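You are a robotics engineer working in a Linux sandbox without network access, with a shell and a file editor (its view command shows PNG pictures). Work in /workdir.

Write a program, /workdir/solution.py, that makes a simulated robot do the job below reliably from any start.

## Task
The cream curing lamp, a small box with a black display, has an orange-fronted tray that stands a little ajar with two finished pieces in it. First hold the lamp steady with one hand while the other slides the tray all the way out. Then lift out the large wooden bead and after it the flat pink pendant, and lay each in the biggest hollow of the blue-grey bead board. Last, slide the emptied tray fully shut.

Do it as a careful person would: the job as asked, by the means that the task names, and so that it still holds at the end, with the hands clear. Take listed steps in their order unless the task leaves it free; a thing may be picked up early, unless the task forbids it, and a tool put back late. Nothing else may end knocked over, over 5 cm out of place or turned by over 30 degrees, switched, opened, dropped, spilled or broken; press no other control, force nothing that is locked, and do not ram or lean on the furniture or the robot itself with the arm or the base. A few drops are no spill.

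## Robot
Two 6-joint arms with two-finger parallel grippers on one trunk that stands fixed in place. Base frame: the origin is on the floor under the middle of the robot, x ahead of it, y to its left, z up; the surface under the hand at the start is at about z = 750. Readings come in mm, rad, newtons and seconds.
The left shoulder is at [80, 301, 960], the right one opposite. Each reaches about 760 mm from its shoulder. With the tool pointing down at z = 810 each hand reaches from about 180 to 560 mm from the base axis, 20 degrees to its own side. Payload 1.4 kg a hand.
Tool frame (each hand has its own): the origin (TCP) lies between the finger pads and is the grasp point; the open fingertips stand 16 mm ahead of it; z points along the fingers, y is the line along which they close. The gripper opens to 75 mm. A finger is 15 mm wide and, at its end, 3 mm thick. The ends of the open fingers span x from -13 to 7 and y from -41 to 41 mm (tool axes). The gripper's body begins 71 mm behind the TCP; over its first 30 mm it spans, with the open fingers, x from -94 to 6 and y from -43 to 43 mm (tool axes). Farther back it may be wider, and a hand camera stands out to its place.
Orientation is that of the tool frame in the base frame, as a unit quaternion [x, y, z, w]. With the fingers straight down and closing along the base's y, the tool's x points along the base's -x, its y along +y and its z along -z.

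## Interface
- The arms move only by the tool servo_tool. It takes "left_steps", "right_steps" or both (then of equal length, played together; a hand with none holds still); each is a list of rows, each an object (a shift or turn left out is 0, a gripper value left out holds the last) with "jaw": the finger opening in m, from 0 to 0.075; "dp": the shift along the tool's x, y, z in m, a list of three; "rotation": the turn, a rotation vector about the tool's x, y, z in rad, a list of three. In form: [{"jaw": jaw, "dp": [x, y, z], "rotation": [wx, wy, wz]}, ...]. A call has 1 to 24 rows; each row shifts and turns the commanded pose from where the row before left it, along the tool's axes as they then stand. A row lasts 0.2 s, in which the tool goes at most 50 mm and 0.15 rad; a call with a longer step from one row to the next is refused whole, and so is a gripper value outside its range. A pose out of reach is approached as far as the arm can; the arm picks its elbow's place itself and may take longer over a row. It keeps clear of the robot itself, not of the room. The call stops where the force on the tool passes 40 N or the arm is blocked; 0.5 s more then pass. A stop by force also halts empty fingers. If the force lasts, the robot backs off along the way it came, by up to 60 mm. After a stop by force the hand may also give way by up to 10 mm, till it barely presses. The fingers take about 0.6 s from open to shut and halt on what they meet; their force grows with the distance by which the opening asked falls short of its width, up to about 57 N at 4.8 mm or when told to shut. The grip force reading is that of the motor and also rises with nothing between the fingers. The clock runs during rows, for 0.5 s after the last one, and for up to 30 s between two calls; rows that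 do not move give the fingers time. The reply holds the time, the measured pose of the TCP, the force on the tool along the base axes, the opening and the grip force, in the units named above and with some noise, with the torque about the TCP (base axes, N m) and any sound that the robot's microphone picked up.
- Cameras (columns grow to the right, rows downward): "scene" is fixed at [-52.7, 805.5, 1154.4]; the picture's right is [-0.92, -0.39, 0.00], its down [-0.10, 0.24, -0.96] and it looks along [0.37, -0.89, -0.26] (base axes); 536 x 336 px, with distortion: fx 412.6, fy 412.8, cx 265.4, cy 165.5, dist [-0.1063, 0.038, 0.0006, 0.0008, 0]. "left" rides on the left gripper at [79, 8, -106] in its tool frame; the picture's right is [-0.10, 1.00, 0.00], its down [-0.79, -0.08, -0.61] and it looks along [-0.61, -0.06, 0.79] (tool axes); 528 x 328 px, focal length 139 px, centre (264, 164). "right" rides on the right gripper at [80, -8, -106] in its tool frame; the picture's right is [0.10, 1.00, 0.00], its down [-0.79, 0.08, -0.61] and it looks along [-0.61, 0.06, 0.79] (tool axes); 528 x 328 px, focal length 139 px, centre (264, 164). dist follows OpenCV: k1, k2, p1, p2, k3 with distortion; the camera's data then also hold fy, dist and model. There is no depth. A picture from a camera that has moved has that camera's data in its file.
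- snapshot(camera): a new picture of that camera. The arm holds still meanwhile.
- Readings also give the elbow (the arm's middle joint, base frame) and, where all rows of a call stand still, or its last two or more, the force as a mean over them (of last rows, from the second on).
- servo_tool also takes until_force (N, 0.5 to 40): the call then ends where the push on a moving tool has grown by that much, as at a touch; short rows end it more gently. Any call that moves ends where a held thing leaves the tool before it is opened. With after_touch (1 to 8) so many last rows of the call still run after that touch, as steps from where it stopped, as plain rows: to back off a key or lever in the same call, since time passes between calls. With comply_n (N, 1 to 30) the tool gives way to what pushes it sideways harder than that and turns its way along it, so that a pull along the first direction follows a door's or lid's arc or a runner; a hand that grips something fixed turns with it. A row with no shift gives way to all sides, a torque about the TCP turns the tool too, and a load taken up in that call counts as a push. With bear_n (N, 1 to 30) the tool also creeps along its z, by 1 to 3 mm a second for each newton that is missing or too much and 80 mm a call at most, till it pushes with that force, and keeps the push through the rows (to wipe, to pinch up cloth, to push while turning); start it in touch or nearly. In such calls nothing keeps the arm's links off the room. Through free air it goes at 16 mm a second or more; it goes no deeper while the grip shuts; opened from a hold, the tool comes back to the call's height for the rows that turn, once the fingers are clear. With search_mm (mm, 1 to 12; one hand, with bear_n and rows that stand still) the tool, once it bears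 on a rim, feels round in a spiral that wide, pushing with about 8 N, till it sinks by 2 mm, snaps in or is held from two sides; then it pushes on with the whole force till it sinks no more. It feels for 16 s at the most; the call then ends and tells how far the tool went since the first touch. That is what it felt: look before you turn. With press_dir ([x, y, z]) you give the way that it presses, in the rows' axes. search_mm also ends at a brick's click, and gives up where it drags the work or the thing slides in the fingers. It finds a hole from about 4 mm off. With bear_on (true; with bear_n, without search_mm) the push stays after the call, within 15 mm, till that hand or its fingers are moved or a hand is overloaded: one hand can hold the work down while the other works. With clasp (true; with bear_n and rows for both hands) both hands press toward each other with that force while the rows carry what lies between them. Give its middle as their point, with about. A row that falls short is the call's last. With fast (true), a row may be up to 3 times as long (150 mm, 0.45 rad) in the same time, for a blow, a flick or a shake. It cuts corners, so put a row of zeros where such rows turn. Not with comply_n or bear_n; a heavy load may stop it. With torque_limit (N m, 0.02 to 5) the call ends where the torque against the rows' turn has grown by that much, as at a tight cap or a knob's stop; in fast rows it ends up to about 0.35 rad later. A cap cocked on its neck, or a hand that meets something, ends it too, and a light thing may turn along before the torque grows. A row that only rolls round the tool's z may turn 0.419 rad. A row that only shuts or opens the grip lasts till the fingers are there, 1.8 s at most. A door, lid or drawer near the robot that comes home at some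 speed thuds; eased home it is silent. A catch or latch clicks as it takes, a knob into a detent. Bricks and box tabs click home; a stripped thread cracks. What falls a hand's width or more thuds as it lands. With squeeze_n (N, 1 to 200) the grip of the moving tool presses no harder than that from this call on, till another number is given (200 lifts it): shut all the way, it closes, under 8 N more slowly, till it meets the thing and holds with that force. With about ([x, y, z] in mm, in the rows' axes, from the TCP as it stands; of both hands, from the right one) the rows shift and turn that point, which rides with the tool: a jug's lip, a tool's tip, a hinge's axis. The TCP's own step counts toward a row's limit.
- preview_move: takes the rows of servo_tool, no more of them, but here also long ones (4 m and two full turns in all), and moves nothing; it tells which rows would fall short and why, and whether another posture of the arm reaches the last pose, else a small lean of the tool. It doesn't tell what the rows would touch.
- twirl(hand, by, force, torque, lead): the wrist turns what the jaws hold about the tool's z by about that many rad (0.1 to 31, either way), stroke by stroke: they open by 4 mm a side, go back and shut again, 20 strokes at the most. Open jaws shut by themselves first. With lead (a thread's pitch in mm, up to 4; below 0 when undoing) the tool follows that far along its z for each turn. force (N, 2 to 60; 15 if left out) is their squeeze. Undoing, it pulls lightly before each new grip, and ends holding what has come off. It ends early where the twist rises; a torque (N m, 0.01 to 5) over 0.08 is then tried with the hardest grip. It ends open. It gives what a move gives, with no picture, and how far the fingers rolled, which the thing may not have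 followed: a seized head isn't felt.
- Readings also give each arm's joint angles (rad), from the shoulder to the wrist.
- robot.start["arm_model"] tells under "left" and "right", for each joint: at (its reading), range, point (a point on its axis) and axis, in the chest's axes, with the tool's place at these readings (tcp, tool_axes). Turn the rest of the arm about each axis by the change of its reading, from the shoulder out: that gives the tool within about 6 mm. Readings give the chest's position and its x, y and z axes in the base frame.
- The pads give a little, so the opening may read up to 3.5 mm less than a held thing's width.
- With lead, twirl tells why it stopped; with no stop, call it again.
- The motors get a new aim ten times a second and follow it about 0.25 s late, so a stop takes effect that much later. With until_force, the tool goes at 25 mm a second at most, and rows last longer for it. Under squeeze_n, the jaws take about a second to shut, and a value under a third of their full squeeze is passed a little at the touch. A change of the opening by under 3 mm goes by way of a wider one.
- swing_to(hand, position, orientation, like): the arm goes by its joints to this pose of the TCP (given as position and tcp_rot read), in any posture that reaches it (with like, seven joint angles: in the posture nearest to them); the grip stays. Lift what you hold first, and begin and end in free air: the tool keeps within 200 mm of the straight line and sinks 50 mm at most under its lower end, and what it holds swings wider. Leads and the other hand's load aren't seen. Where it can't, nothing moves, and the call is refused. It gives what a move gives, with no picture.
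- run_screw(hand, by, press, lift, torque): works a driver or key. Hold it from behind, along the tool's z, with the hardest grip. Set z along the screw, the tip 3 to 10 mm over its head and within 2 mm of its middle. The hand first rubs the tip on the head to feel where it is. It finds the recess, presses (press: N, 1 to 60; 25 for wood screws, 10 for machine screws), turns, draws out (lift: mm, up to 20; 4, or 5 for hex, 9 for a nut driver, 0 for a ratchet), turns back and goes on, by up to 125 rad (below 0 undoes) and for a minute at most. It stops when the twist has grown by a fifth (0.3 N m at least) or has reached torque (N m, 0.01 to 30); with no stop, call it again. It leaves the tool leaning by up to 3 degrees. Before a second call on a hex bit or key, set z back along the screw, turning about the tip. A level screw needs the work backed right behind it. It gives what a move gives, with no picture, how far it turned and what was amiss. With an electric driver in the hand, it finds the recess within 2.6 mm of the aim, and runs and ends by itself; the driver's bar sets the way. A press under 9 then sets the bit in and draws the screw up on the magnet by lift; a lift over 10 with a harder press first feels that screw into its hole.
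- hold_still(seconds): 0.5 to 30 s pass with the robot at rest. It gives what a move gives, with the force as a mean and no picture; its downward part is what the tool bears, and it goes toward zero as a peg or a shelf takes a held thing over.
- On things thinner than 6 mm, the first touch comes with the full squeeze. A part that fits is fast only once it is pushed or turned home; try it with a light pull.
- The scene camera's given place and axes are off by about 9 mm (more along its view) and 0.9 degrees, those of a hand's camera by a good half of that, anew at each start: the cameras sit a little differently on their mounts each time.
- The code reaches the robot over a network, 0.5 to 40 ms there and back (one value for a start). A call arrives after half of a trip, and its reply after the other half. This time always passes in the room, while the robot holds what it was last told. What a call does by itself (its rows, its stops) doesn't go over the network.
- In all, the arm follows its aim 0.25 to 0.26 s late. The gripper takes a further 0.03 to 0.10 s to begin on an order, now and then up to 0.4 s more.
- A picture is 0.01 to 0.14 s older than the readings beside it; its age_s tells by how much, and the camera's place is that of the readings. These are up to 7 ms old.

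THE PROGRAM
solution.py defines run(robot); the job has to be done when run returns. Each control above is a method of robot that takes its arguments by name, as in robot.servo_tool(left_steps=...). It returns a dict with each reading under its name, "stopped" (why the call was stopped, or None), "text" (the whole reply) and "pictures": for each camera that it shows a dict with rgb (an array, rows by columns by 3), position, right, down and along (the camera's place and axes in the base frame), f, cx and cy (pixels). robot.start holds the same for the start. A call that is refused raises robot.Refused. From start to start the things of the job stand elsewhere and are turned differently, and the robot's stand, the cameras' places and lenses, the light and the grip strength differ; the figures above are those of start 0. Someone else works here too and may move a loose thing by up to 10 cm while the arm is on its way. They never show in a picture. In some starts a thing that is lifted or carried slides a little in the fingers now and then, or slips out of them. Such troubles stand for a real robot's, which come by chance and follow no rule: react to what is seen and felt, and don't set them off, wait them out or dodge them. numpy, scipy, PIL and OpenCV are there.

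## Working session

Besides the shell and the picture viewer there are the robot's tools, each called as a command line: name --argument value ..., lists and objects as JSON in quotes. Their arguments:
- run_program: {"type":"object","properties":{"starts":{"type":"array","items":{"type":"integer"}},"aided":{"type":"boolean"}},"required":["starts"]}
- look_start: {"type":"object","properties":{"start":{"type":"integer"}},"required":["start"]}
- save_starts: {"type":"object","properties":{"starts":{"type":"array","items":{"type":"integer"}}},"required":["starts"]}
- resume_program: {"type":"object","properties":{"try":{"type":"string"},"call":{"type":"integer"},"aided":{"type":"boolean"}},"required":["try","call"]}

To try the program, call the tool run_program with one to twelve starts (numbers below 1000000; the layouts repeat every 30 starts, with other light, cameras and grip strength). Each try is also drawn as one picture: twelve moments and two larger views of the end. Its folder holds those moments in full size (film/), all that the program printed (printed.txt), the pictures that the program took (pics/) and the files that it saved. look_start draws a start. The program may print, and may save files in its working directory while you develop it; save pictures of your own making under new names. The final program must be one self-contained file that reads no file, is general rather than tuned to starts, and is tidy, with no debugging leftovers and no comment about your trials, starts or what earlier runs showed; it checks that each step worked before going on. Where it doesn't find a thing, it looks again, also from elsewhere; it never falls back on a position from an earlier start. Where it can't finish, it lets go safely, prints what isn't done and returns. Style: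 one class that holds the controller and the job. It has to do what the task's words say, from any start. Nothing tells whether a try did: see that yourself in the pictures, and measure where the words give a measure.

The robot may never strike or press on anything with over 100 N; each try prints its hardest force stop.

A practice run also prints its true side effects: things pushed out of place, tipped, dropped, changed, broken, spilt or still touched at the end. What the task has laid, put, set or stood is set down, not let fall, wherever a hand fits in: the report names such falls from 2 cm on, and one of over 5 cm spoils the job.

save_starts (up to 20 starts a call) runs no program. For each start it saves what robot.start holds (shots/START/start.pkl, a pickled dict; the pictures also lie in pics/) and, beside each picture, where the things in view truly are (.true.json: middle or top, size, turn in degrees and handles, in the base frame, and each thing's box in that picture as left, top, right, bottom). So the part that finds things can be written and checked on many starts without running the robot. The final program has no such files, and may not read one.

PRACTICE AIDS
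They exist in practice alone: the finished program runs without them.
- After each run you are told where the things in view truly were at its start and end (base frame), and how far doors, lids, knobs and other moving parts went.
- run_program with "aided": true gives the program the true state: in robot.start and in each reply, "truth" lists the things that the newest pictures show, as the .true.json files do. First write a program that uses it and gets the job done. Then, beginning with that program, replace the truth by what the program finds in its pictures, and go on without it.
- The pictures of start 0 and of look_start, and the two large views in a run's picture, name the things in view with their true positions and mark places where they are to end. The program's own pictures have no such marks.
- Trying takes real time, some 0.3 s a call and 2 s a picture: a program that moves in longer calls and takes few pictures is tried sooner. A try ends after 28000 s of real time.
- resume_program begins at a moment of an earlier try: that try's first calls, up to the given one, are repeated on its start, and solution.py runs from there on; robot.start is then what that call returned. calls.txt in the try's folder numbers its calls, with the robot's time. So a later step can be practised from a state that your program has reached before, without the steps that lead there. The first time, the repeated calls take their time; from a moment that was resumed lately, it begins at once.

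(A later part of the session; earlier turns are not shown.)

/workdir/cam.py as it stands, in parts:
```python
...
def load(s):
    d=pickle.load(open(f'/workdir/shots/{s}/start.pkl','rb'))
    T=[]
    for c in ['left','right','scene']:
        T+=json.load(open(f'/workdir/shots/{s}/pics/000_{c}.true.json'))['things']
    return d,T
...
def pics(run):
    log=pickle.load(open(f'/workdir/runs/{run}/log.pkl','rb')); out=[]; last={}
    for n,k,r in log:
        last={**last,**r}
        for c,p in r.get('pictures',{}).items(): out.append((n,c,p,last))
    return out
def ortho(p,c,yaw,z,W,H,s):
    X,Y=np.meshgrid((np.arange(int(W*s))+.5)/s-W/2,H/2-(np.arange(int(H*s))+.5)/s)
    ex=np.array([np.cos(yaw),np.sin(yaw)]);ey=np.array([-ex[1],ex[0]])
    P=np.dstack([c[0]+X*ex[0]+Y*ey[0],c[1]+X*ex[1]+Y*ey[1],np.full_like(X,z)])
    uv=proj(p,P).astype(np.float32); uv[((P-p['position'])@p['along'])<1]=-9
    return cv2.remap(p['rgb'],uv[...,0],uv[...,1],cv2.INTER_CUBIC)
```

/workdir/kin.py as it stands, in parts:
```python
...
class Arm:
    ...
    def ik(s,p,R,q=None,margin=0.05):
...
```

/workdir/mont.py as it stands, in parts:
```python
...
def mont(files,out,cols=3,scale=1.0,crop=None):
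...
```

```bash
cd /workdir && cat ba.py fb.py mont.py e4.py e3.py
```

```text
from fit import *
import glob,os,sys
from mont import mont
TOP=79.
P0=dict(bx0=-48,bx1=5,by0=-41,by1=-17,bz=TOP,ix0=-44.5,ix1=1.5,iy0=-37.5,iy1=-20.5,iz=TOP,kr=8.7,kz=TOP,sx=61,sy=47,sr=3.5,sz=TOP,px=62,py0=-56,py1=-59,pz0=8,pz1=60,ox=69,oy=54,oz=77)
def boxsil(lo,hi,eye,n=8,sel=None):
    lo=np.array(lo,float);hi=np.array(hi,float);c=(lo+hi)/2;out=[];used=[]
    for a in range(3):
        b,d=(a+1)%3,(a+2)%3
        for sb in(0,1):
            for sd in(0,1):
                vb=eye[b]>hi[b] if sb else eye[b]<lo[b]; vd=eye[d]>hi[d] if sd else eye[d]<lo[d]
                if (vb!=vd and hi[a]-lo[a]>10) if sel is None else (a,sb,sd) in sel:
                    p=np.zeros(3);p[b]=(hi if sb else lo)[b];p[d]=(hi if sd else lo)[d];q=p.copy();p[a]=lo[a]+2;q[a]=hi[a]-2
                    inw=c-(p+q)/2; out.append(line(p,q,inw/np.linalg.norm(inw),16 if a==0 else 7)); used.append((a,sb,sd))
    return np.vstack(out),used
def hidden(P,eye,lo,hi):
    d=eye-P; t0=(np.array(lo)-P)/d;t1=(np.array(hi)-P)/d
    a=np.minimum(t0,t1).max(1);b=np.maximum(t0,t1).min(1)
    return (a<b)&(b>0.01)
def model(q,now,eye,sel=None):
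    pan,sel=boxsil((-q['px'],q['py1']-now,q['pz0']),(q['px'],q['py0']-now,q['pz1']),eye,sel=sel)
    G=[('dark',rect(q['bx0'],q['bx1'],q['by0'],q['by1'],q['bz'],3,12,5)),('dark',rect(q['ix0'],q['ix1'],q['iy0'],q['iy1'],q['iz'],2,12,4)),('dark',circ(40,-30,q['kz'],q['kr'],16)),
       ('dark',np.vstack([circ(a*q['sx'],b*q['sy'],q['sz'],q['sr'],8) for a in(-1,1) for b in(-1,1)])),('orange',pan),('warm',rect(-q['ox'],q['ox'],-q['oy'],q['oy'],q['oz'],8,10,8))]
    return G,sel
def gripmask(p):
    m=np.zeros(p['rgb'].shape[:2],np.uint8); cv2.fillPoly(m,[np.array([[222,138],[308,138],[385,215],[350,328],[180,328],[145,215]])],1); return m
def coarse(p,L):
    best=(-9,)
    tp=np.zeros((48,62),np.float32); X,Y=np.meshgrid((np.arange(62)+.5)*2-62,48-(np.arange(48)+.5)*2)
    tp[(X>-47)&(X<4)&(Y>-40)&(Y<-18)]=1; tp[np.hypot(X-40,Y+30)<8.5]=.7; tp=cv2.GaussianBlur(tp,(0,0),1)
    yaw=np.arctan2(L[1,0],L[0,0])
    for dy in np.radians(np.arange(-8,9,2)):
      for dz in(-10,0,10):
        o=-ortho(p,L[:2,3],yaw+dy,829+dz,184,156,.5).astype(np.float32).mean(2)
        r=cv2.matchTemplate(o,tp,cv2.TM_CCOEFF_NORMED);_,v,_,l=cv2.minMaxLoc(r)
        if v>best[0]: R=rv([0,0,yaw+dy]);best=(v,T_(R,L[:3,3]+R@[(l[0]-15)*2,-(l[1]-15)*2,dz]))
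    return best
def solve(p,M,q,now,M0,reaches=(4,3,2,1.5,1.5),wts=(1,.6,1,.6,1,0.3)):
    for reach in reaches:
        eye=np.linalg.inv(M)[:3,3]; G,sel=model(q,now,eye); obs=[]
        for k,(ch,E) in enumerate(G):
            uv,n,w=measure(p,M,E,ch,reach if k not in(0,1) or reach>2 else min(reach,1.2))
            u=pin(p,ap(M,E[:,:3])).astype(int).clip(0,[527,327]); w=np.minimum(w/0.05,1)*wts[k]*(gripmask(p)[u[:,1],u[:,0]]==0)
            if k==4:
                w=w*~hidden(E[:,:3],eye,(-70,-55,0),(70,55,79))*~hidden(E[:,:3],eye,(-56,-55-now,10),(56,40-now,19))
            obs.append((uv,n,w,np.full(len(w),k)))
        uv,n,w,kind=[np.concatenate(x) for x in zip(*obs)]; P=np.vstack([E[:,:3] for _,E in G])
        for it in range(6):
            r,J=lin(p,M,P,uv,n); ww=w/(1+(r/(reach*.4))**2)/.5**2
            D=M0@np.linalg.inv(M); e=np.r_[Rot.from_matrix(D[:3,:3]).as_rotvec(),D[:3,3]]; W=np.diag(1/np.r_[[.07]*3,[15]*3]**2)
            H=J.T@(J*ww[:,None])+W; d=np.linalg.solve(H,J.T@(ww*r)+W@e); M=T_(rv(d[:3]),d[3:])@M
    return M,(uv,n,ww,kind,sel,eye,r,w),H
def lin(p,M,P,uv,n):
    Q=ap(M,P); x=Q[:,:2]/Q[:,2:]; r=((uv-pin(p,Q))*n).sum(1)
    g=np.c_[n,-(n*x).sum(1)]*p['f']/Q[:,2:]
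    return r,np.c_[np.cross(Q,g),g]
def data():
    out=[]
    for run in ['004_start0','005_start27']+[os.path.basename(f) for f in sorted(glob.glob('runs/006*'))]:
        PP=pics(run); L=[t for t in PP[0][3]['truth'] if t['name']=='uv resin lamp'][0]; L=T_(rv([0,0,np.radians(L['yaw'])]),L['centre'][:2]+[750])
        for i,(n,c,p,r) in enumerate(PP[3:]):
            if c=='scene': continue
            tr=[t for t in r['truth'] if t['name']=='uv lamp tray']
            M=np.linalg.inv(campose(p))@L; Q=ap(M,np.array([[-20,-30,79.],[40,-30,79]])); u=pin(p,Q)
            if not tr or np.linalg.norm(Q,axis=1).max()>260 or (u<8).any() or (u>[520,320]).any() or gripmask(p)[u[:,1].astype(int),u[:,0].astype(int)].any(): continue
            v,L2=coarse(p,L)
            if v>.6: out.append(dict(run=run,i=i+3,c=c,p=p,r=r,L=L,M0=M,M=np.linalg.inv(campose(p))@L2,now=tr[0]['now'],v=v))
    return out
def draw(d,q,s=3):
    p=d['p'];G,_=model(q,d['now'],np.linalg.inv(d['M'])[:3,3]); u=pin(p,ap(d['M'],np.vstack([E[:,:3] for _,E in G]))); c=pin(p,ap(d['M'],np.array([0,-20,70.]))).astype(int)
    im=cv2.resize(p['rgb'],None,fx=s,fy=s,interpolation=cv2.INTER_CUBIC)
    for x,w in zip(u,d['o'][7]): cv2.circle(im,(int(x[0]*s),int(x[1]*s)),1,(0,255,0) if w>0 else (255,0,255),-1)
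    return cv2.getRectSubPix(im,(520,420),(float(c[0]*s),float(c[1]*s)))
if __name__=='__main__':
    D=data(); print(len(D)); q=dict(P0); keys=[k for k in q if k!='bz']
    for it in range(10):
        A=np.zeros((len(keys),)*2);b=np.zeros(len(keys))
        for d in D:
            d['M'],d['o'],H=solve(d['p'],d['M'],q,d['now'],d['M0'],(4,3,2,1.5) if it<3 else (1.5,))
            uv,n,ww,kind,sel,eye,r,w=d['o']; f=lambda q:np.vstack([E[:,:3] for _,E in model(q,d['now'],eye,sel)[0]])
            r,J=lin(d['p'],d['M'],f(q),uv,n); K=np.stack([(r-lin(d['p'],d['M'],f({**q,k:q[k]+.1}),uv,n)[0])/.1 for k in keys],1)
            X=K.T@(J*ww[:,None]); A+=K.T@(K*ww[:,None])-X@np.linalg.solve(H,X.T); b+=K.T@(ww*r)
        dq=np.linalg.solve(A+np.eye(len(keys))*1,b)
        for k,x in zip(keys,dq): q[k]+=1.5*x
    print({k:round(float(v),2) for k,v in q.items()})
    for k in range(6):
        r=np.concatenate([d['o'][6][(d['o'][3]==k)&(d['o'][7]>0)] for d in D]); print(k,len(r),np.median(np.abs(r)).round(2))
    pickle.dump((D,q),open('/tmp/ba.pkl','wb'))
    mont([draw(d,q) for d in D[::len(D)//9][:9]],'/tmp/m.png',3)
from ba import *
ZO=np.array([14,5,-5,-15,-25,-35,-45.]); ZI=np.array([12,4,-6,-16,-26.])
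Q0=np.r_[[3,4,6,8.5,12,16,20],[-6,-13,-22,-31,-41],[0,0,0,0,0],16.0]
def fmodel(q,w):
    out=[]
    for s in(-1,1):
        O=np.c_[7+0*ZO,s*(w/2+q[:7]),ZO]; I=np.c_[q[7:12],s*(w/2+q[12:17]),ZI]
        out+=[line(O[i],O[i+1],(0,-s,0),3) for i in range(6)]+[line(I[i],I[i+1],(0,s,0),3) for i in range(4)]+[line((7,s*(w/2+.7),q[17]),(7,s*(w/2+1.7),q[17]),(0,0,-1),2)]
    return np.vstack(out)
def fdata():
    out=[]
    for s in range(30):
        r,_=load(s)
        for h in('left','right'): out.append([(h,r['pictures'][h],r)])
    for run in [os.path.basename(f) for f in sorted(glob.glob('runs/006*'))]+['007_start12','004_start0']:
        s=int(run.split('start')[1])
        for n,c,p,r in pics(run)[3:]:
            if c!='scene' and 10<r[c+'_gripper_width']<70: out[2*s+(c=='right')].append((c,p,r))
    return out
def nominal(h,p,r): return np.linalg.inv(campose(p))@T_(Rot.from_quat(r[h+'_tcp_rot']).as_matrix(),r[h+'_position'])
def fcoarse(p,M,E):
    g=cv2.GaussianBlur(np.minimum(p['rgb'].mean(2),140).astype(np.float32),(0,0),1)
    t=np.stack(np.meshgrid(np.arange(-15,16,1.5),np.arange(-15,16,1.5),np.arange(-24,25,3)),-1).reshape(-1,1,3)
    u=pin(p,ap(M,E[:,:3])); tt=pin(p,ap(M,E[:,:3]+E[:,3:6]*.1))-u; d=pin(p,ap(M,E[:,:3]+E[:,6:9]*.1))-u
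    n=np.c_[-tt[:,1],tt[:,0]]; n/=np.linalg.norm(n,axis=1)[:,None]; n*=np.sign((n*d).sum(1))[:,None]
    U=(pin(p,ap(M,E[:,:3])+t)-.5).astype(np.float32); n=n.astype(np.float32)
    f=lambda X:cv2.remap(g,X[...,0],X[...,1],cv2.INTER_LINEAR)
    sc=(f(U-1.5*n)-f(U+1.5*n)).mean(1); return T_(np.eye(3),t[sc.argmax(),0])@M
if __name__=='__main__':
    np.set_printoptions(suppress=True,precision=2,linewidth=200)
    G=fdata(); q=Q0.copy(); N=[nominal(*g[0]) for g in G]; Ms=[fcoarse(g[0][1],n,fmodel(q,75)) for g,n in zip(G,N)]
    W=np.diag(1/np.r_[[.005]*3,[4,4,7]]**2)
    for it in range(14):
        A=np.zeros((18,18));b=np.zeros(18);rs=[]
        for k,g in enumerate(G):
            obs=[(p,r[h+'_gripper_width'])+measure(p,Ms[k],fmodel(q,r[h+'_gripper_width']),'dark',3 if it<5 else 1.5) for h,p,r in g]
            for j in range(4):
                L=[lin(p,Ms[k],fmodel(q,w)[:,:3],uv,n) for p,w,uv,n,_ in obs]; r=np.concatenate([l[0] for l in L]);J=np.vstack([l[1] for l in L])
                ww=np.minimum(np.concatenate([o[4] for o in obs])/.08,1)/(1+(r/(1.2 if it<5 else .4))**2)/.3**2
                Dm=N[k]@np.linalg.inv(Ms[k]); e=np.r_[Rot.from_matrix(Dm[:3,:3]).as_rotvec(),Dm[:3,3]]
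                H=J.T@(J*ww[:,None])+W; d=np.linalg.solve(H,J.T@(ww*r)+W@e); Ms[k]=T_(rv(d[:3]),d[3:])@Ms[k]
            res=lambda q:np.concatenate([lin(p,Ms[k],fmodel(q,w)[:,:3],uv,n)[0] for p,w,uv,n,_ in obs]); r=res(q)
            K=np.stack([(r-res(q+.1*np.eye(18)[i]))/.1 for i in range(18)],1); X=K.T@(J*ww[:,None])
            A+=K.T@(K*ww[:,None])-X@np.linalg.solve(H,X.T); b+=K.T@(ww*r); rs.append(np.median(np.abs(r)))
        pw=np.r_[[.01]*7,[.3]*5,[.3]*5,.01]; q+=np.linalg.solve(A+np.diag(pw),b+pw*(Q0-q))
    print(q); print(np.sort(rs)[[0,30,50,55,58,59]])
    E=np.array([np.r_[np.degrees(Rot.from_matrix((n@np.linalg.inv(m))[:3,:3]).as_rotvec()),(n@np.linalg.inv(m))[:3,3]] for n,m in zip(N,Ms)])
    print(E[::2].mean(0),E[1::2].mean(0),E.std(0),np.abs(E).max(0))
    for s in(0,2,4,6,9,15,20): print(s,E[2*s],E[2*s+1])
    ims=[]
    for k in np.argsort(rs)[[-1,-2,-3,30,20,10]]:
        p=G[k][0][1]; im=cv2.resize(p['rgb'],None,fx=3,fy=3,interpolation=cv2.INTER_CUBIC)
        for x in pin(p,ap(Ms[k],fmodel(q,75)[:,:3])): cv2.circle(im,(int(x[0]*3),int(x[1]*3)),1,(0,255,0),-1)
        ims.append(im[400:680,530:1060])
    mont(ims,'/tmp/m.png',3)
import sys,numpy as np
from PIL import Image, ImageDraw
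def mont(files,out,cols=3,scale=1.0,crop=None):
    ims=[]
    for f in files:
        im=Image.open(f).convert('RGB') if isinstance(f,str) else Image.fromarray(f)
        if crop: im=im.crop(crop)
        im=im.resize((int(im.width*scale),int(im.height*scale)),Image.BICUBIC)
        if isinstance(f,str): ImageDraw.Draw(im).text((2,2),f[-34:],fill=(255,255,0))
        ims.append(im)
    w=max(i.width for i in ims);h=max(i.height for i in ims)
    rows=(len(ims)+cols-1)//cols
    M=Image.new('RGB',(w*cols,h*rows))
    for k,i in enumerate(ims): M.paste(i,((k%cols)*w,(k//cols)*h))
    M.save(out)
if __name__=='__main__':
    mont(sys.argv[4:],sys.argv[1],int(sys.argv[2]),float(sys.argv[3]))
def run(robot):
    D=Dev(robot)
    try: go(D)
    finally: D.save()
def sw(D,h,p,R,snap=None):
    try:
        r=D.swing(h,p,R)
        if r and snap: D.snap(snap)
        return r
    except D.r.Refused as e: print(e)
def go(D):
    sw(D,'left',[380,200,930],down(0))
    sw(D,'right',[470,-60,900],down(0,np.radians(15)))
    D.servo('left',[{'jaw':0.0}])
    sw(D,'left',[330,90,900],down(0),'right')
    sw(D,'left',[340,70,900],down(np.radians(90)),'right')
    D.servo('left',[{'jaw':0.075}]); D.snap('right')
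    sw(D,'left',[330,120,900],down(0),'right')
    sw(D,'left',[330,150,900],down(np.radians(-100)),'right')
    sw(D,'right',[300,-250,900],down(0))
    sw(D,'left',[420,330,850],down(np.radians(20),np.radians(-10)),'left')
    for j in (0.05,0.03,0.015,0.0): D.servo('left',[{'jaw':j}]*3); D.snap('left')
def run(robot):
    D=Dev(robot)
    try: go(D)
    finally: D.save()
def sw(D,h,p,R,snap=True):
    try:
        r=D.swing(h,p,R)
        if r and snap: D.snap(h)
        return r
    except D.r.Refused as e: pass
def go(D):
    st=D.r.start; rng=np.random.default_rng(int(st['left_position'][0]*10))
    L=truth(st,'uv resin lamp'); c=np.array(L['centre'],float); c[2]=829; y=np.radians(L['yaw']); RL=rv([0,0,y])
    w=np.array(truth(st,'near bead board big well')['top'],float)
    park={'left':[260,330,980],'right':[260,-330,980]}
    for h in park: sw(D,h,park[h],down(0),False)
    for h,tg,n in [('left',c+RL@[0,-25,0],7),('right',c+RL@[0,-25,0],5),('right',w,5)]:
        k=0
        for i in range(300):
            yaw=rng.uniform(-np.pi,np.pi); lean=np.radians(rng.uniform(-5,25)); R=down(yaw,lean)
            hd=np.array([np.cos(yaw),np.sin(yaw),0]); z=rng.uniform(875,930)
            cam=R@[79,0,-106]; H=z+cam[2]-tg[2]
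            p=tg-hd*H*np.tan(lean+np.radians(rng.uniform(8,22)))-cam; p[2]=z
            if p[0]<230 or (p+cam)[0]<180 or D.arm[h].ik(p,R,margin=0.1)[1]>1: continue
            if sw(D,h,p,R): k+=1
            if k>=n: break
        print(h,k)
        if h=='left' or tg is w:
            for j in (0.04,0.0): D.servo(h,[{'jaw':j}]*3); D.snap(h)
            D.servo(h,[{'jaw':0.075}])
        if h=='left': sw(D,h,park[h],down(0),False)
    D.snap('scene')
```

View /workdir/start0/pics/000_scene.png

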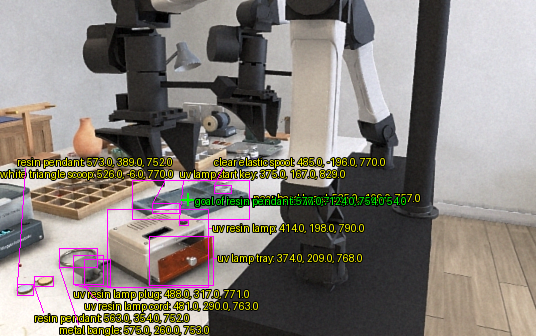

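```bash
cd /workdir && cat shots/0/pics/000_left.true.json | python3 -c "
import json,sys
d=json.load(sys.stdin)
for t in d['things']: print(t)
" ; ls shots/0 shots/0/pics; python3 - <<'E'
from cam import *
from mont import mont
ims=[]
for s in [0,3,5,8]:
    d,T=load(s)
    ims+=[d['pictures'][c]['rgb'] for c in('scene','left','right')]
mont(ims,'/tmp/m.png',3)
E
```

```text
{'name': 'uv resin lamp', 'centre': [414.0, 198.0, 790.0], 'size': [152.0, 121.0, 80.0], 'yaw': -105.0, 'tilt': 0, 'foot_top_z': [750.0, 829.0], 'box': [190, 135, 257, 189]}
{'name': 'uv lamp tray', 'centre': [374.0, 209.0, 768.0], 'handles': [[319.0, 224.0, 784.0]], 'moves': 'slides', 'axis': [-0.96, 0.27, 0.0], 'now': 20.0, 'shut_open': [0.0, 95.0], 'box': [196, 125, 254, 151]}
{'name': 'large wooden bead', 'centre': [379.0, 230.0, 771.0], 'size': [19.0, 19.0, 14.0], 'yaw': -106.0, 'tilt': 0, 'foot_top_z': [764.0, 778.0], 'box': [232, 142, 240, 149]}
{'name': 'near bead board big well', 'top': [577.0, -124.0, 754.0], 'size': [109.0, 62.0], 'yaw': -109.0}
{'name': 'resin pendant', 'centre': [375.0, 193.0, 766.0], 'size': [27.0, 33.0, 4.0], 'yaw': -106.0, 'tilt': 0, 'foot_top_z': [764.0, 768.0], 'box': [217, 139, 227, 148]}
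{'name': 'uv lamp start key', 'centre': [375.0, 167.0, 829.0], 'handles': [[375.0, 167.0, 831.0]], 'moves': 'slides', 'axis': [0.0, 0.0, -1.0], 'now': -0.0, 'shut_open': [0.0, 2.0], 'box': [202, 156, 210, 163]}
{'name': 'uv resin lamp plug', 'centre': [488.0, 317.0, 771.0], 'size': [36.0, 40.0, 43.0], 'yaw': -94.0, 'tilt': 8, 'foot_top_z': [747.0, 795.0], 'box': [265, 166, 277, 182]}
{'name': 'uv resin lamp cord', 'centre': [481.0, 290.0, 763.0], 'corners': [[481.0, 211.0, 768.0], [467.0, 340.0, 764.0], [445.0, 332.0, 773.0], [481.0, 211.0, 768.0]], 'top_z': 778.0, 'box': [252, 162, 279, 177]}
{'name': 'white triangle scoop', 'centre': [526.0, -6.0, 770.0], 'size': [66.0, 76.0, 11.0], 'yaw': 97.0, 'tilt': 0, 'foot_top_z': [765.0, 776.0], 'box': [167, 181, 190, 197]}
{'name': 'near bead board', 'centre': [535.0, -109.0, 757.0], 'size': [270.0, 187.0, 15.0], 'yaw': -109.0, 'tilt': 0, 'foot_top_z': [750.0, 765.0], 'box': [94, 163, 192, 211]}
{'name': 'resin pendant', 'centre': [563.0, 354.0, 752.0], 'size': [27.0, 33.0, 4.0], 'yaw': -60.0, 'tilt': 0, 'foot_top_z': [750.0, 754.0], 'box': [278, 181, 286, 188]}
{'name': 'clear elastic spool', 'centre': [485.0, -196.0, 770.0], 'size': [47.0, 46.0, 10.0], 'yaw': -110.0, 'tilt': 0, 'foot_top_z': [765.0, 774.0], 'box': [104, 180, 124, 192]}
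{'name': 'metal bangle', 'centre': [575.0, 260.0, 753.0], 'size': [77.0, 77.0, 8.0], 'yaw': -90.0, 'tilt': 0, 'foot_top_z': [749.0, 757.0], 'box': [246, 182, 266, 197]}
{'name': 'resin pendant', 'centre': [573.0, 389.0, 752.0], 'size': [27.0, 33.0, 4.0], 'yaw': -85.0, 'tilt': 0, 'foot_top_z': [750.0, 754.0], 'box': [288, 183, 296, 189]}
shots/0:
pics
start.pkl

shots/0/pics:
000_left.json
000_left.png
000_left.true.json
000_right.json
000_right.png
000_right.true.json
000_scene.json
000_scene.png
000_scene.true.json
```

View /tmp/m.png

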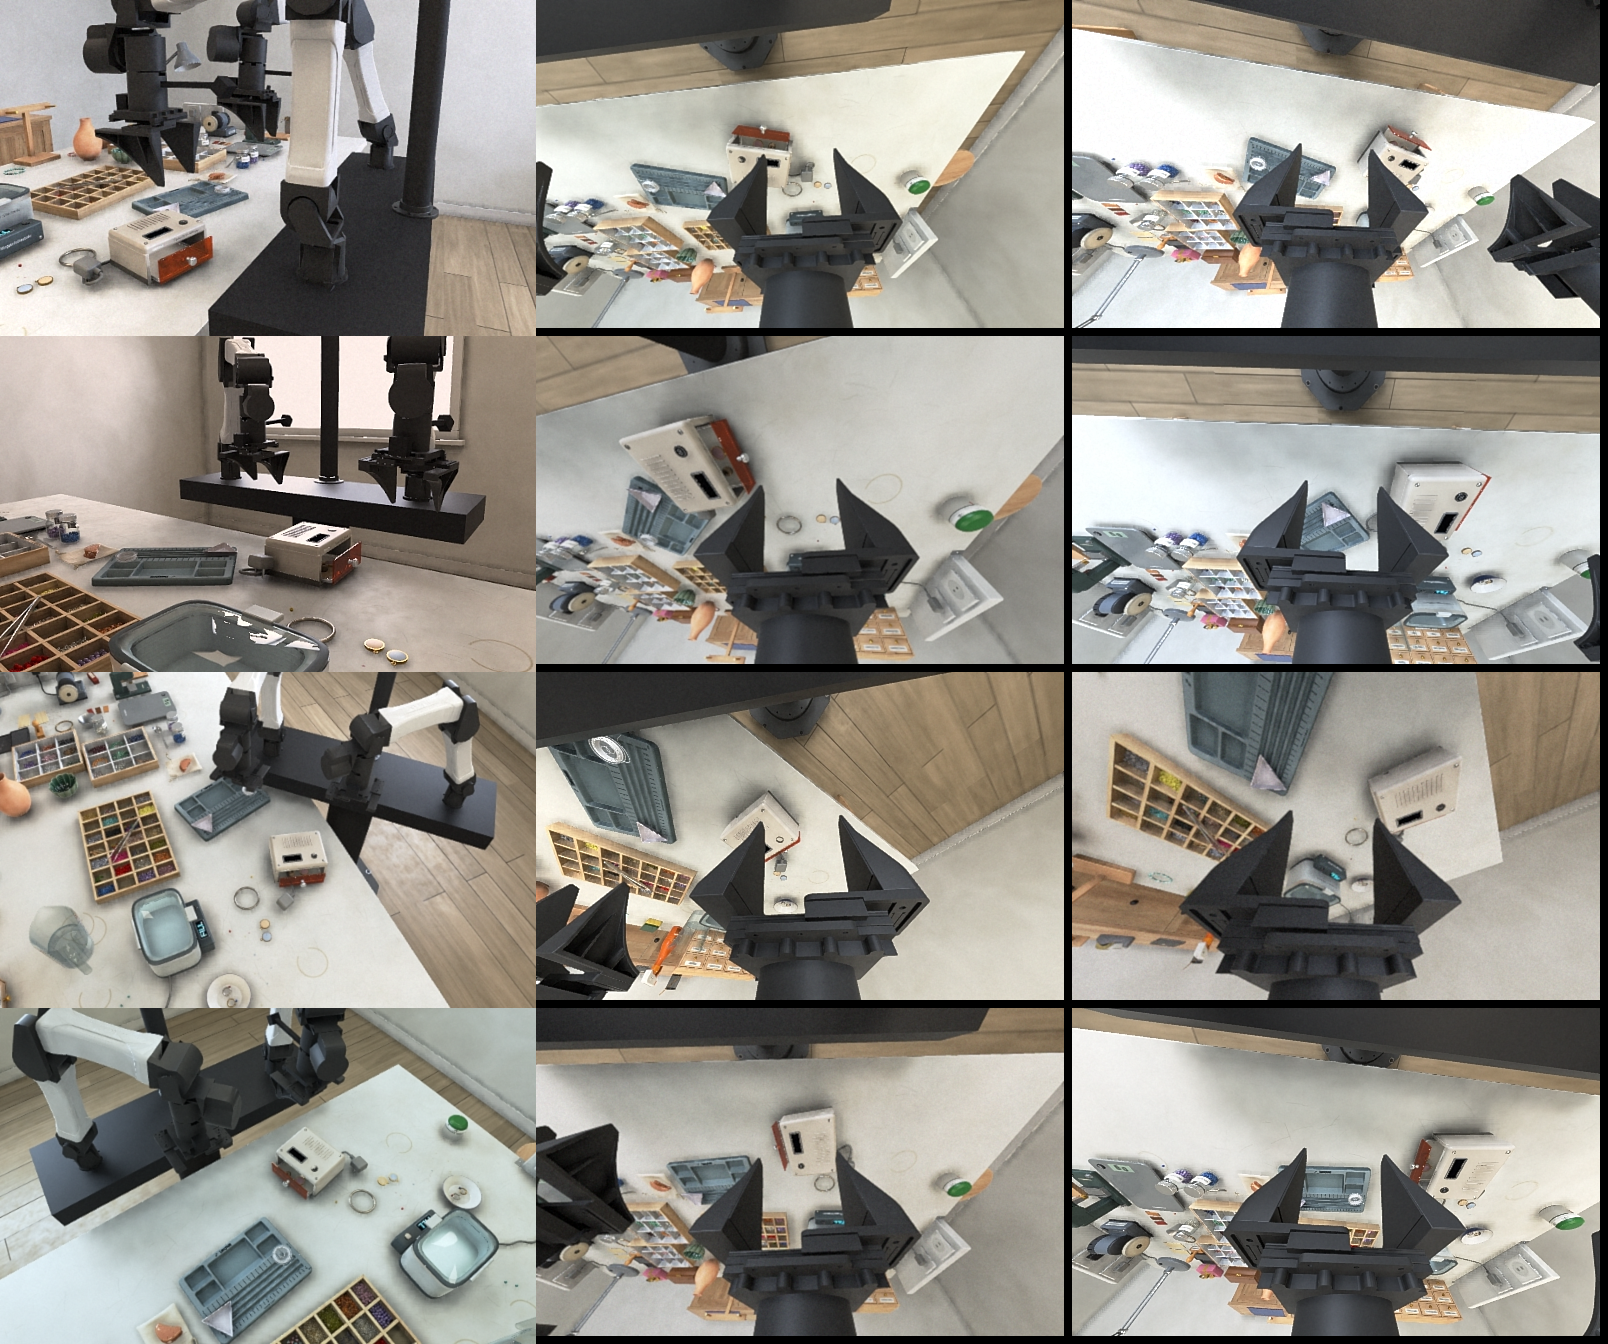

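```bash
cd /workdir && python3 - <<'E'
from cam import *
from mont import mont
import glob,os
ims=[]
for run in [os.path.basename(f) for f in sorted(glob.glob('runs/006*'))]:
    PP=pics(run)
    B=[t for t in PP[0][3]['truth'] if t['name']=='near bead board'][0]
    k=0
    for n,c,p,r in PP[3:]:
        if c!='right': continue
        if np.linalg.norm(np.array(p['position'])[:2]-B['centre'][:2])<170 and k<2:
            ims.append(ortho(p,B['centre'],np.radians(B['yaw']),765,320,240,1.6)); k+=1
    print(run,k,p['f'])
mont(ims,'/tmp/m.png',3)
for s in range(30):
    d,T=load(s); print(s,[round(d['pictures'][c]['f']) for c in('scene','left','right')],[d['pictures'][c]['rgb'].shape[:2] for c in('scene','left','right')],[('dist' in d['pictures'][c]) for c in('scene','left','right')])
E
```

```text
006_start15 2 412.6
006_start2 2 412.6
006_start20 2 412.6
006_start4 2 412.6
006_start6 2 412.6
006_start9 2 412.6
0 [413, 139, 139] [(336, 536), (328, 528), (328, 528)] [True, False, False]
1 [413, 139, 139] [(336, 536), (328, 528), (328, 528)] [True, False, False]
2 [413, 139, 139] [(336, 536), (328, 528), (328, 528)] [True, False, False]
3 [413, 139, 139] [(336, 536), (328, 528), (328, 528)] [True, False, False]
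4 [413, 139, 139] [(336, 536), (328, 528), (328, 528)] [True, False, False]
5 [413, 139, 139] [(336, 536), (328, 528), (328, 528)] [True, False, False]
6 [413, 139, 139] [(336, 536), (328, 528), (328, 528)] [True, False, False]
7 [413, 139, 139] [(336, 536), (328, 528), (328, 528)] [True, False, False]
8 [342, 139, 139] [(336, 536), (328, 528), (328, 528)] [True, False, False]
9 [413, 139, 139] [(336, 536), (328, 528), (328, 528)] [True, False, False]
10 [413, 139, 139] [(336, 536), (328, 528), (328, 528)] [True, False, False]
11 [413, 139, 139] [(336, 536), (328, 528), (328, 528)] [True, False, False]
12 [413, 139, 139] [(336, 536), (328, 528), (328, 528)] [True, False, False]
13 [413, 139, 139] [(336, 536), (328, 528), (328, 528)] [True, False, False]
14 [413, 139, 139] [(336, 536), (328, 528), (328, 528)] [True, False, False]
15 [413, 139, 139] [(336, 536), (328, 528), (328, 528)] [True, False, False]
16 [413, 139, 139] [(336, 536), (328, 528), (328, 528)] [True, False, False]
17 [364, 139, 139] [(336, 536), (328, 528), (328, 528)] [True, False, False]
18 [413, 139, 139] [(336, 536), (328, 528), (328, 528)] [True, False, False]
19 [413, 139, 139] [(336, 536), (328, 528), (328, 528)] [True, False, False]
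20 [413, 139, 139] [(336, 536), (328, 528), (328, 528)] [True, False, False]
21 [349, 139, 139] [(336, 536), (328, 528), (328, 528)] [True, False, False]
22 [413, 139, 139] [(336, 536), (328, 528), (328, 528)] [True, False, False]
23 [413, 139, 139] [(336, 536), (328, 528), (328, 528)] [True, False, False]
24 [413, 139, 139] [(336, 536), (328, 528), (328, 528)] [True, False, False]
25 [413, 139, 139] [(336, 536), (328, 528), (328, 528)] [True, False, False]
26 [380, 139, 139] [(336, 536), (328, 528), (328, 528)] [True, False, False]
27 [413, 139, 139] [(336, 536), (328, 528), (328, 528)] [True, False, False]
28 [413, 139, 139] [(336, 536), (328, 528), (328, 528)] [True, False, False]
29 [398, 139, 139] [(336, 536), (328, 528), (328, 528)] [True, False, False]
```

View /tmp/m.png

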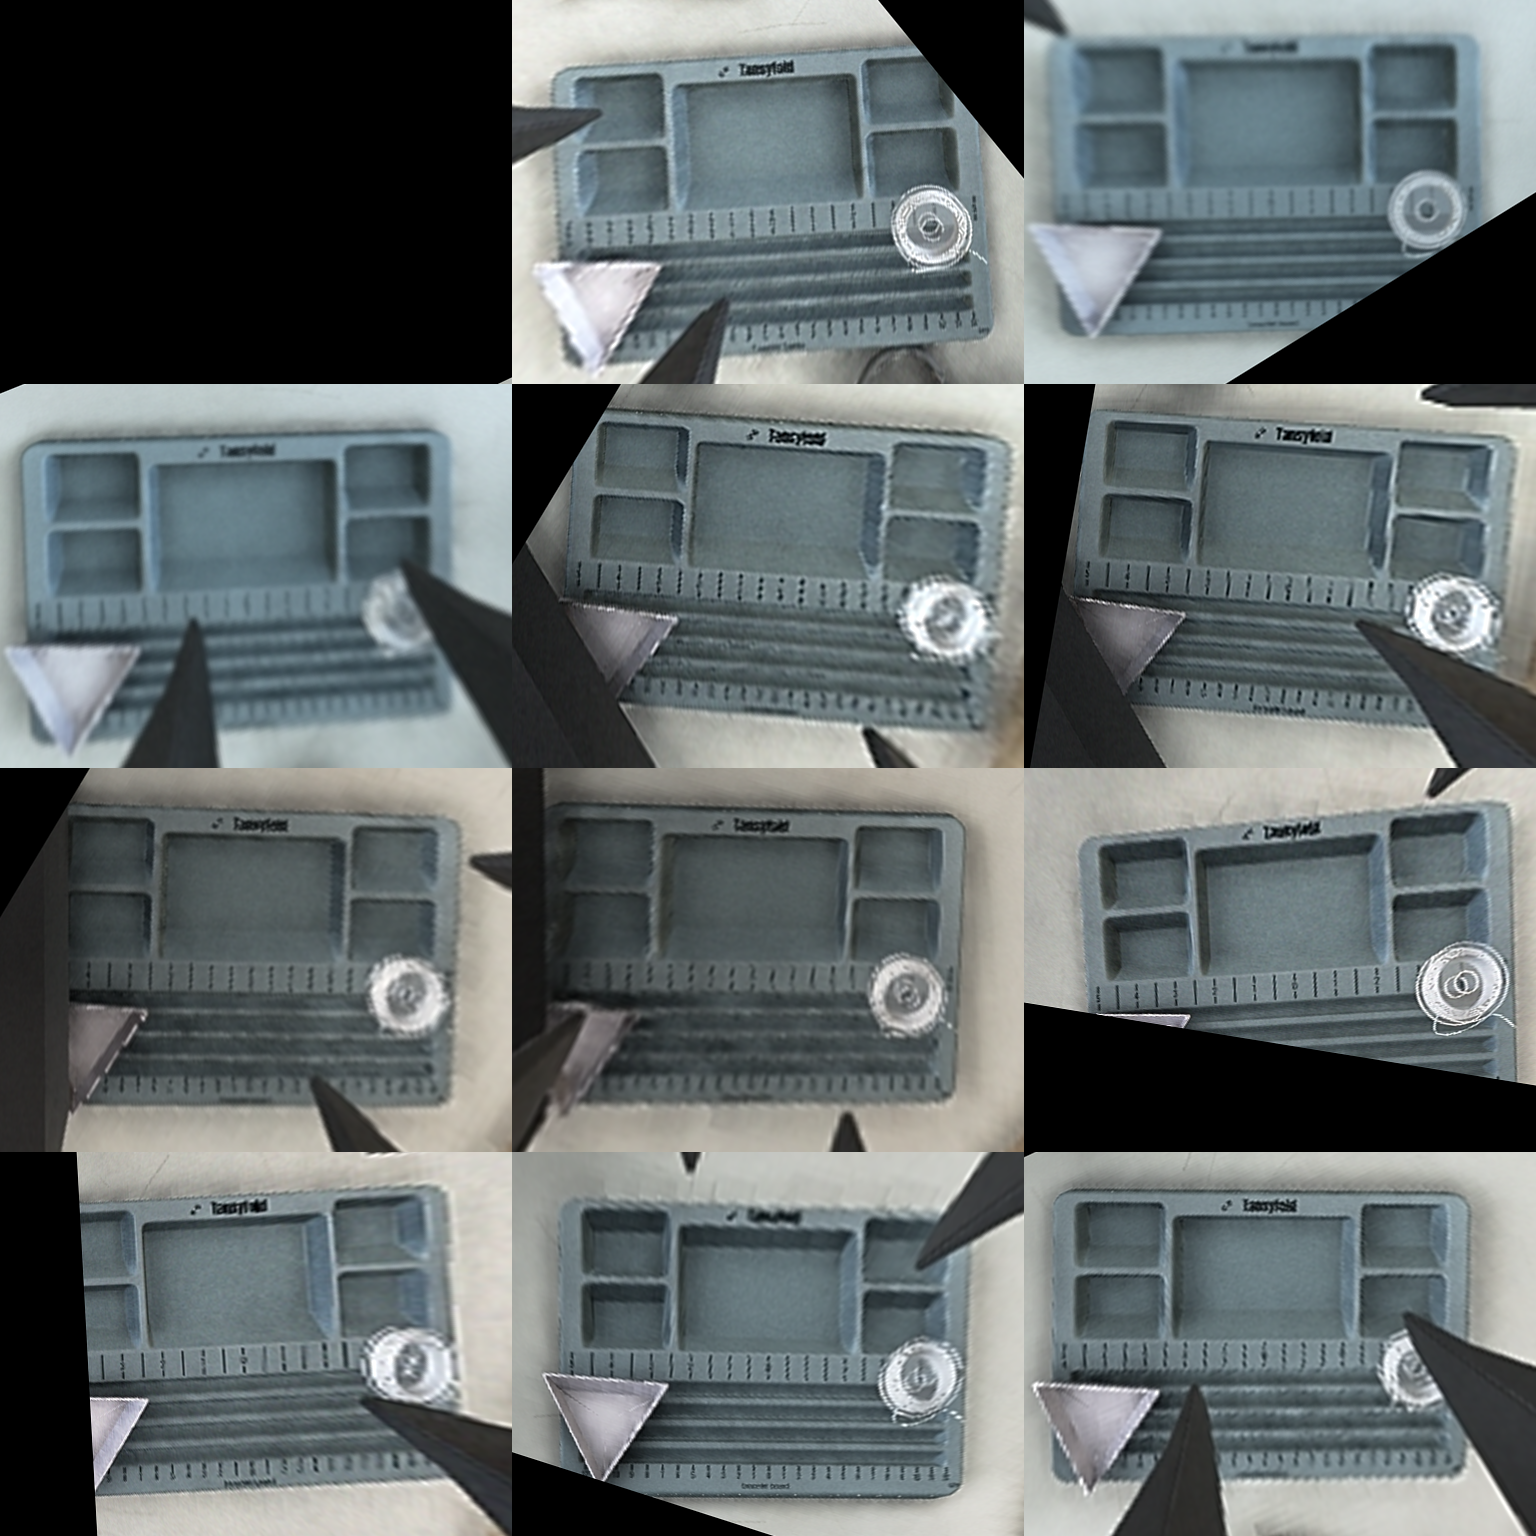

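```bash
cd /workdir && python3 - <<'E'
from cam import *
from kin import *
import glob,os
np.set_printoptions(suppress=True,precision=2,linewidth=200)
for run in ['006_start2','006_start9']:
    log=pickle.load(open(f'runs/{run}/log.pkl','rb')); st=log[0][2]; A={h:Arm(st,h) for h in('left','right')}; last=dict(st)
    print(run)
    for n,k,r in log[1:]:
        if n.startswith('swing'):
            h=k['hand']; q0=np.array(last[h+'_joint angles'])[A[h].idx]; q=np.array(r[h+'_joint angles'])[A[h].idx]
            qc,e=A[h].ik(np.array(k['position']),Rot.from_quat(k['orientation']).as_matrix(),q)
            print(h[0],np.sign(qc-q0).astype(int),np.degrees(q-qc),np.array(r[h+'_position'])-k['position'],round(r['time_s']-last['time_s'],1),np.array(r[h+'_contact_force']))
        last={**last,**r}
print(log[1][2]['text'])
E
python3 - <<'E'
import sys; sys.path.insert(0,'/workdir')
from cam import *
from mont import mont
ims=[]
for run in ['005_start27','004_start0']:
    for n,c,p,r in pics(run)[3:]:
        ims.append(p['rgb'])
print(len(ims))
mont(ims[:15],'/tmp/m.png',3)
E
```

```text
006_start2
l [-1 -1  1 -1 -1 -1] [ 0.15  0.3  -0.18 -0.21  0.7   0.03] [1.8 1.7 0. ] 1.1 [ 4.2 -0.6  1.9]
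r [-1 -1  1 -1 -1 -1] [ 0.29  0.29 -0.24 -0.15  0.7   0.19] [ 1.9 -0.9  0.1] 1.3 [3.8 0.2 3.1]
l [ 1  1  1 -1  1 -1] [-0.15 -0.4  -0.33  0.08 -0.57  0.12] [ 0.52 -2.11  2.87] 1.5 [-0.7  3.5  1.2]
l [-1 -1 -1 -1 -1  1] [ 0.25  0.72  0.43 -0.07  0.43 -0.24] [-1.68  1.26 -5.23] 1.0 [-1.9  0.  -3. ]
l [ 1  1 -1  1  1  1] [-0.15 -0.2   0.12  0.12 -0.28  0.02] [-0.69  0.17  1.07] 1.7 [ 0.9 -1.5  0.9]
l [-1  1 -1 -1 -1 -1] [ 0.22 -0.41  0.37  0.25  0.45  0.3 ] [-2.5   1.55  0.72] 1.0 [-3.5  1.9 -0.7]
l [ 1  1 -1  1 -1 -1] [-0.3  -0.55  0.47 -0.2   0.22  0.06] [1.14 2.07 1.28] 1.4 [-5.3  3.1 -1. ]
l [ 1  1 -1 -1 -1  1] [-0.12 -0.51  0.51  0.13  0.36 -0.42] [-0.53  2.98  1.08] 0.8 [-2.   1.3 -0.5]
l [-1  1 -1  1  1  1] [-0.07 -0.5   0.27 -0.31 -0.35 -0.19] [-0.3  -0.78  1.85] 1.5 [-3.3  1.4  0.1]
l [-1 -1  1  1  1 -1] [ 0.15  0.7  -0.59 -0.03  0.13  0.14] [ 3.   0.4 -0.1] 1.2 [ 2.  -0.4  1.2]
r [ 1  1 -1 -1 -1 -1] [ 0.36 -0.66  0.27 -0.05  0.08  0.28] [-2.38  1.32  3.95] 1.5 [-6.8 -8.8 -2.9]
r [-1 -1  1 -1  1  1] [ 0.3   0.74 -0.07 -0.14 -0.3  -0.27] [-2.52  2.05 -5.15] 1.7 [4.7 9.4 0.8]
r [ 1 -1  1 -1 -1 -1] [ 0.04 -0.12 -0.18  0.14  0.19  0.37] [0.76 0.24 2.13] 1.8 [1.7 1.4 3. ]
r [-1  1 -1  1  1  1] [ 0.25 -0.49  0.57 -0.3  -0.36 -0.37] [-2.35  1.46  1.78] 1.6 [-5.2 -4.7 -1.5]
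r [ 1 -1  1 -1 -1 -1] [-0.32  0.83 -0.21  0.04  0.32  0.25] [ 2.78 -1.9  -5.1 ] 1.4 [-0.4 -0.1 -1. ]
r [-1  1 -1  1  1  1] [-0.33 -0.59  1.02 -0.89 -0.11 -0.46] [ 0.85 -2.45 -0.65] 1.4 [-11.9  -1.9  -3.6]
r [ 1 -1  1 -1 -1 -1] [-0.3   0.82 -0.17  0.33  0.42  0.03] [-0.4  -3.58 -4.78] 1.7 [ 0.2  0.  -0.6]
r [-1 -1  1 -1  1  1] [ 0.2   0.64 -0.05  0.05 -0.34 -0.24] [-1.11  2.06 -3.88] 1.6 [ 5.7  2.4 -0.8]
r [-1  1 -1  1 -1  1] [-0.14 -0.92  0.72 -0.36  0.17 -0.4 ] [-0.78 -1.25  3.54] 1.1 [-12.7   0.1  -1.9]
r [ 1  1 -1  1 -1 -1] [-0.23 -0.6   0.28  0.01  0.22  0.32] [ 0.54 -2.48  3.98] 1.6 [-6.5 -1.1 -1.2]
006_start9
l [-1 -1  1 -1 -1 -1] [ 0.22  0.67 -0.53 -0.23  0.59  0.43] [ 3.   0.9 -0.1] 1.2 [ 4.1 -0.9  0.6]
r [-1 -1  1 -1  1 -1] [ 0.27  0.53 -0.53 -0.15  0.3   0.5 ] [2.8 0.1 0.3] 1.1 [5.2 0.7 2. ]
l [ 1  1 -1 -1  1  1] [-0.22 -0.37  0.31  0.27 -0.26 -0.28] [-1.72  1.71  0.93] 1.3 [-1.4  1.9 -0.3]
l [ 1  1 -1  1  1  1] [-0.27 -0.28  0.39 -0.25 -0.42 -0.3 ] [-1.03  0.71 -0.37] 1.3 [-3.   3.9 -1.2]
l [-1  1  1  1 -1 -1] [ 0.37 -0.24 -0.21  0.04  0.52  0.05] [ 0.29 -0.2   1.31] 2.1 [-3.   1.7 -0.4]
l [-1 -1  1 -1  1  1] [ 0.27  0.59 -0.09  0.17 -0.08 -0.04] [-1.39 -1.19 -1.88] 2.0 [ 5.1 -3.2  1.5]
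l [ 1  1  1 -1  1 -1] [ 0.03 -0.22 -0.14  0.33 -0.19  0.23] [-1.24 -0.03  2.04] 1.7 [-2.8  5.7 -0.7]
l [-1 -1  1  1  1  1] [ 0.17  0.62 -0.23 -0.4  -0.21 -0.17] [ 1.14 -2.03 -1.87] 1.6 [ 3.3 -1.2  0.8]
l [-1  1 -1 -1 -1 -1] [ 0.11 -0.75  0.49  0.12  0.03  0.29] [-2.19  0.72  2.03] 1.0 [-2.4  1.   0.5]
l [-1 -1  1  1 -1 -1] [ 0.22  0.56 -0.02 -0.46  0.58  0.43] [ 1.8  0.9 -1.9] 1.2 [ 4.3 -0.1  0.6]
r [ 1  1 -1 -1 -1 -1] [ 0.4  -0.63  0.06  0.01  0.34  0.38] [-2.21  1.21  4.25] 1.5 [-7.4 -8.8 -1.6]
r [ 1  1 -1  1  1 -1] [-0.17 -0.84  0.65 -0.41 -0.07  0.29] [ 0.5  -0.79  3.9 ] 0.9 [-0.9 -1.1 -0.3]
r [-1 -1  1 -1  1  1] [ 0.2   0.86 -0.4   0.21 -0.25 -0.24] [-2.79  1.09 -5.46] 1.4 [ 0.2  0.7 -0.6]
r [-1  1 -1  1  1  1] [ 0.08 -0.53  0.54 -0.19 -0.39 -0.37] [-1.82  0.57  2.87] 1.1 [3.7 7.4 1.9]
r [ 1 -1  1 -1 -1 -1] [-0.2   0.78 -0.32  0.21  0.42  0.26] [ 1.59 -1.39 -5.47] 1.6 [5.7 9.4 0.8]
r [-1 -1  1 -1  1  1] [-0.15  0.86 -0.45 -0.42 -0.   -0.26] [ 3.24  0.4  -3.66] 1.3 [ 7.6  1.9 -0.3]
r [ 1  1 -1  1  1  1] [-0.15 -0.82  0.72 -0.31 -0.08 -0.4 ] [-0.64 -1.39  2.89] 1.6 [-6.9 -3.2 -0.6]
r [ 1 -1 -1  1  1 -1] [-0.22  0.49  0.44 -0.3  -0.32  0.32] [-0.61 -1.16 -5.26] 1.7 [-4.5 -2.7 -2.3]
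r [ 1 -1  1 -1  1 -1] [-0.19  1.06 -0.6   0.19 -0.29  0.24] [ 0.81 -0.63 -5.38] 1.0 [ 2.6  1.1 -0.1]
r [ 1  1 -1  1  1  1] [-0.23 -1.06  0.92 -0.67 -0.19 -0.53] [ 0.88 -1.37  3.61] 0.9 [-0.2 -1.5 -0.2]
time_s: 1.2
left_position: [263.0, 330.9, 979.9]
left_tcp_rot: [-0.002, 1.0, 0.005, 0.001]
left_contact_force: [4.1, -0.9, 0.6]
left_torque: [0.07, -0.08, 0.07]
left_gripper_width: 75.1
left_grasp_force: 0.1
left_joint angles: [-0.119, -0.089, 0.0, 1.911, 1.318, 1.581, -0.115]
left_elbow: [56.0, 299.9, 1223.1]
right_position: [307.2, -128.5, 986.3]
right_tcp_rot: [-0.001, 1.0, 0.003, -0.001]
right_contact_force: [-0.2, -0.7, -1.3]
right_torque: [0.0, 0.02, -0.02]
right_gripper_width: 75.1
right_grasp_force: 0.1
right_joint angles: [0.529, 0.251, 0.0, 1.517, 1.372, 1.564, 0.529]
right_elbow: [134.0, -257.0, 1216.0]
chest position: [0.1, -0.1, 959.8]
chest axes: [[1.0, 0.0001, 0.0], [-0.0001, 1.0, 0.0], [0.0, 0.0, 1.0]]
46
```

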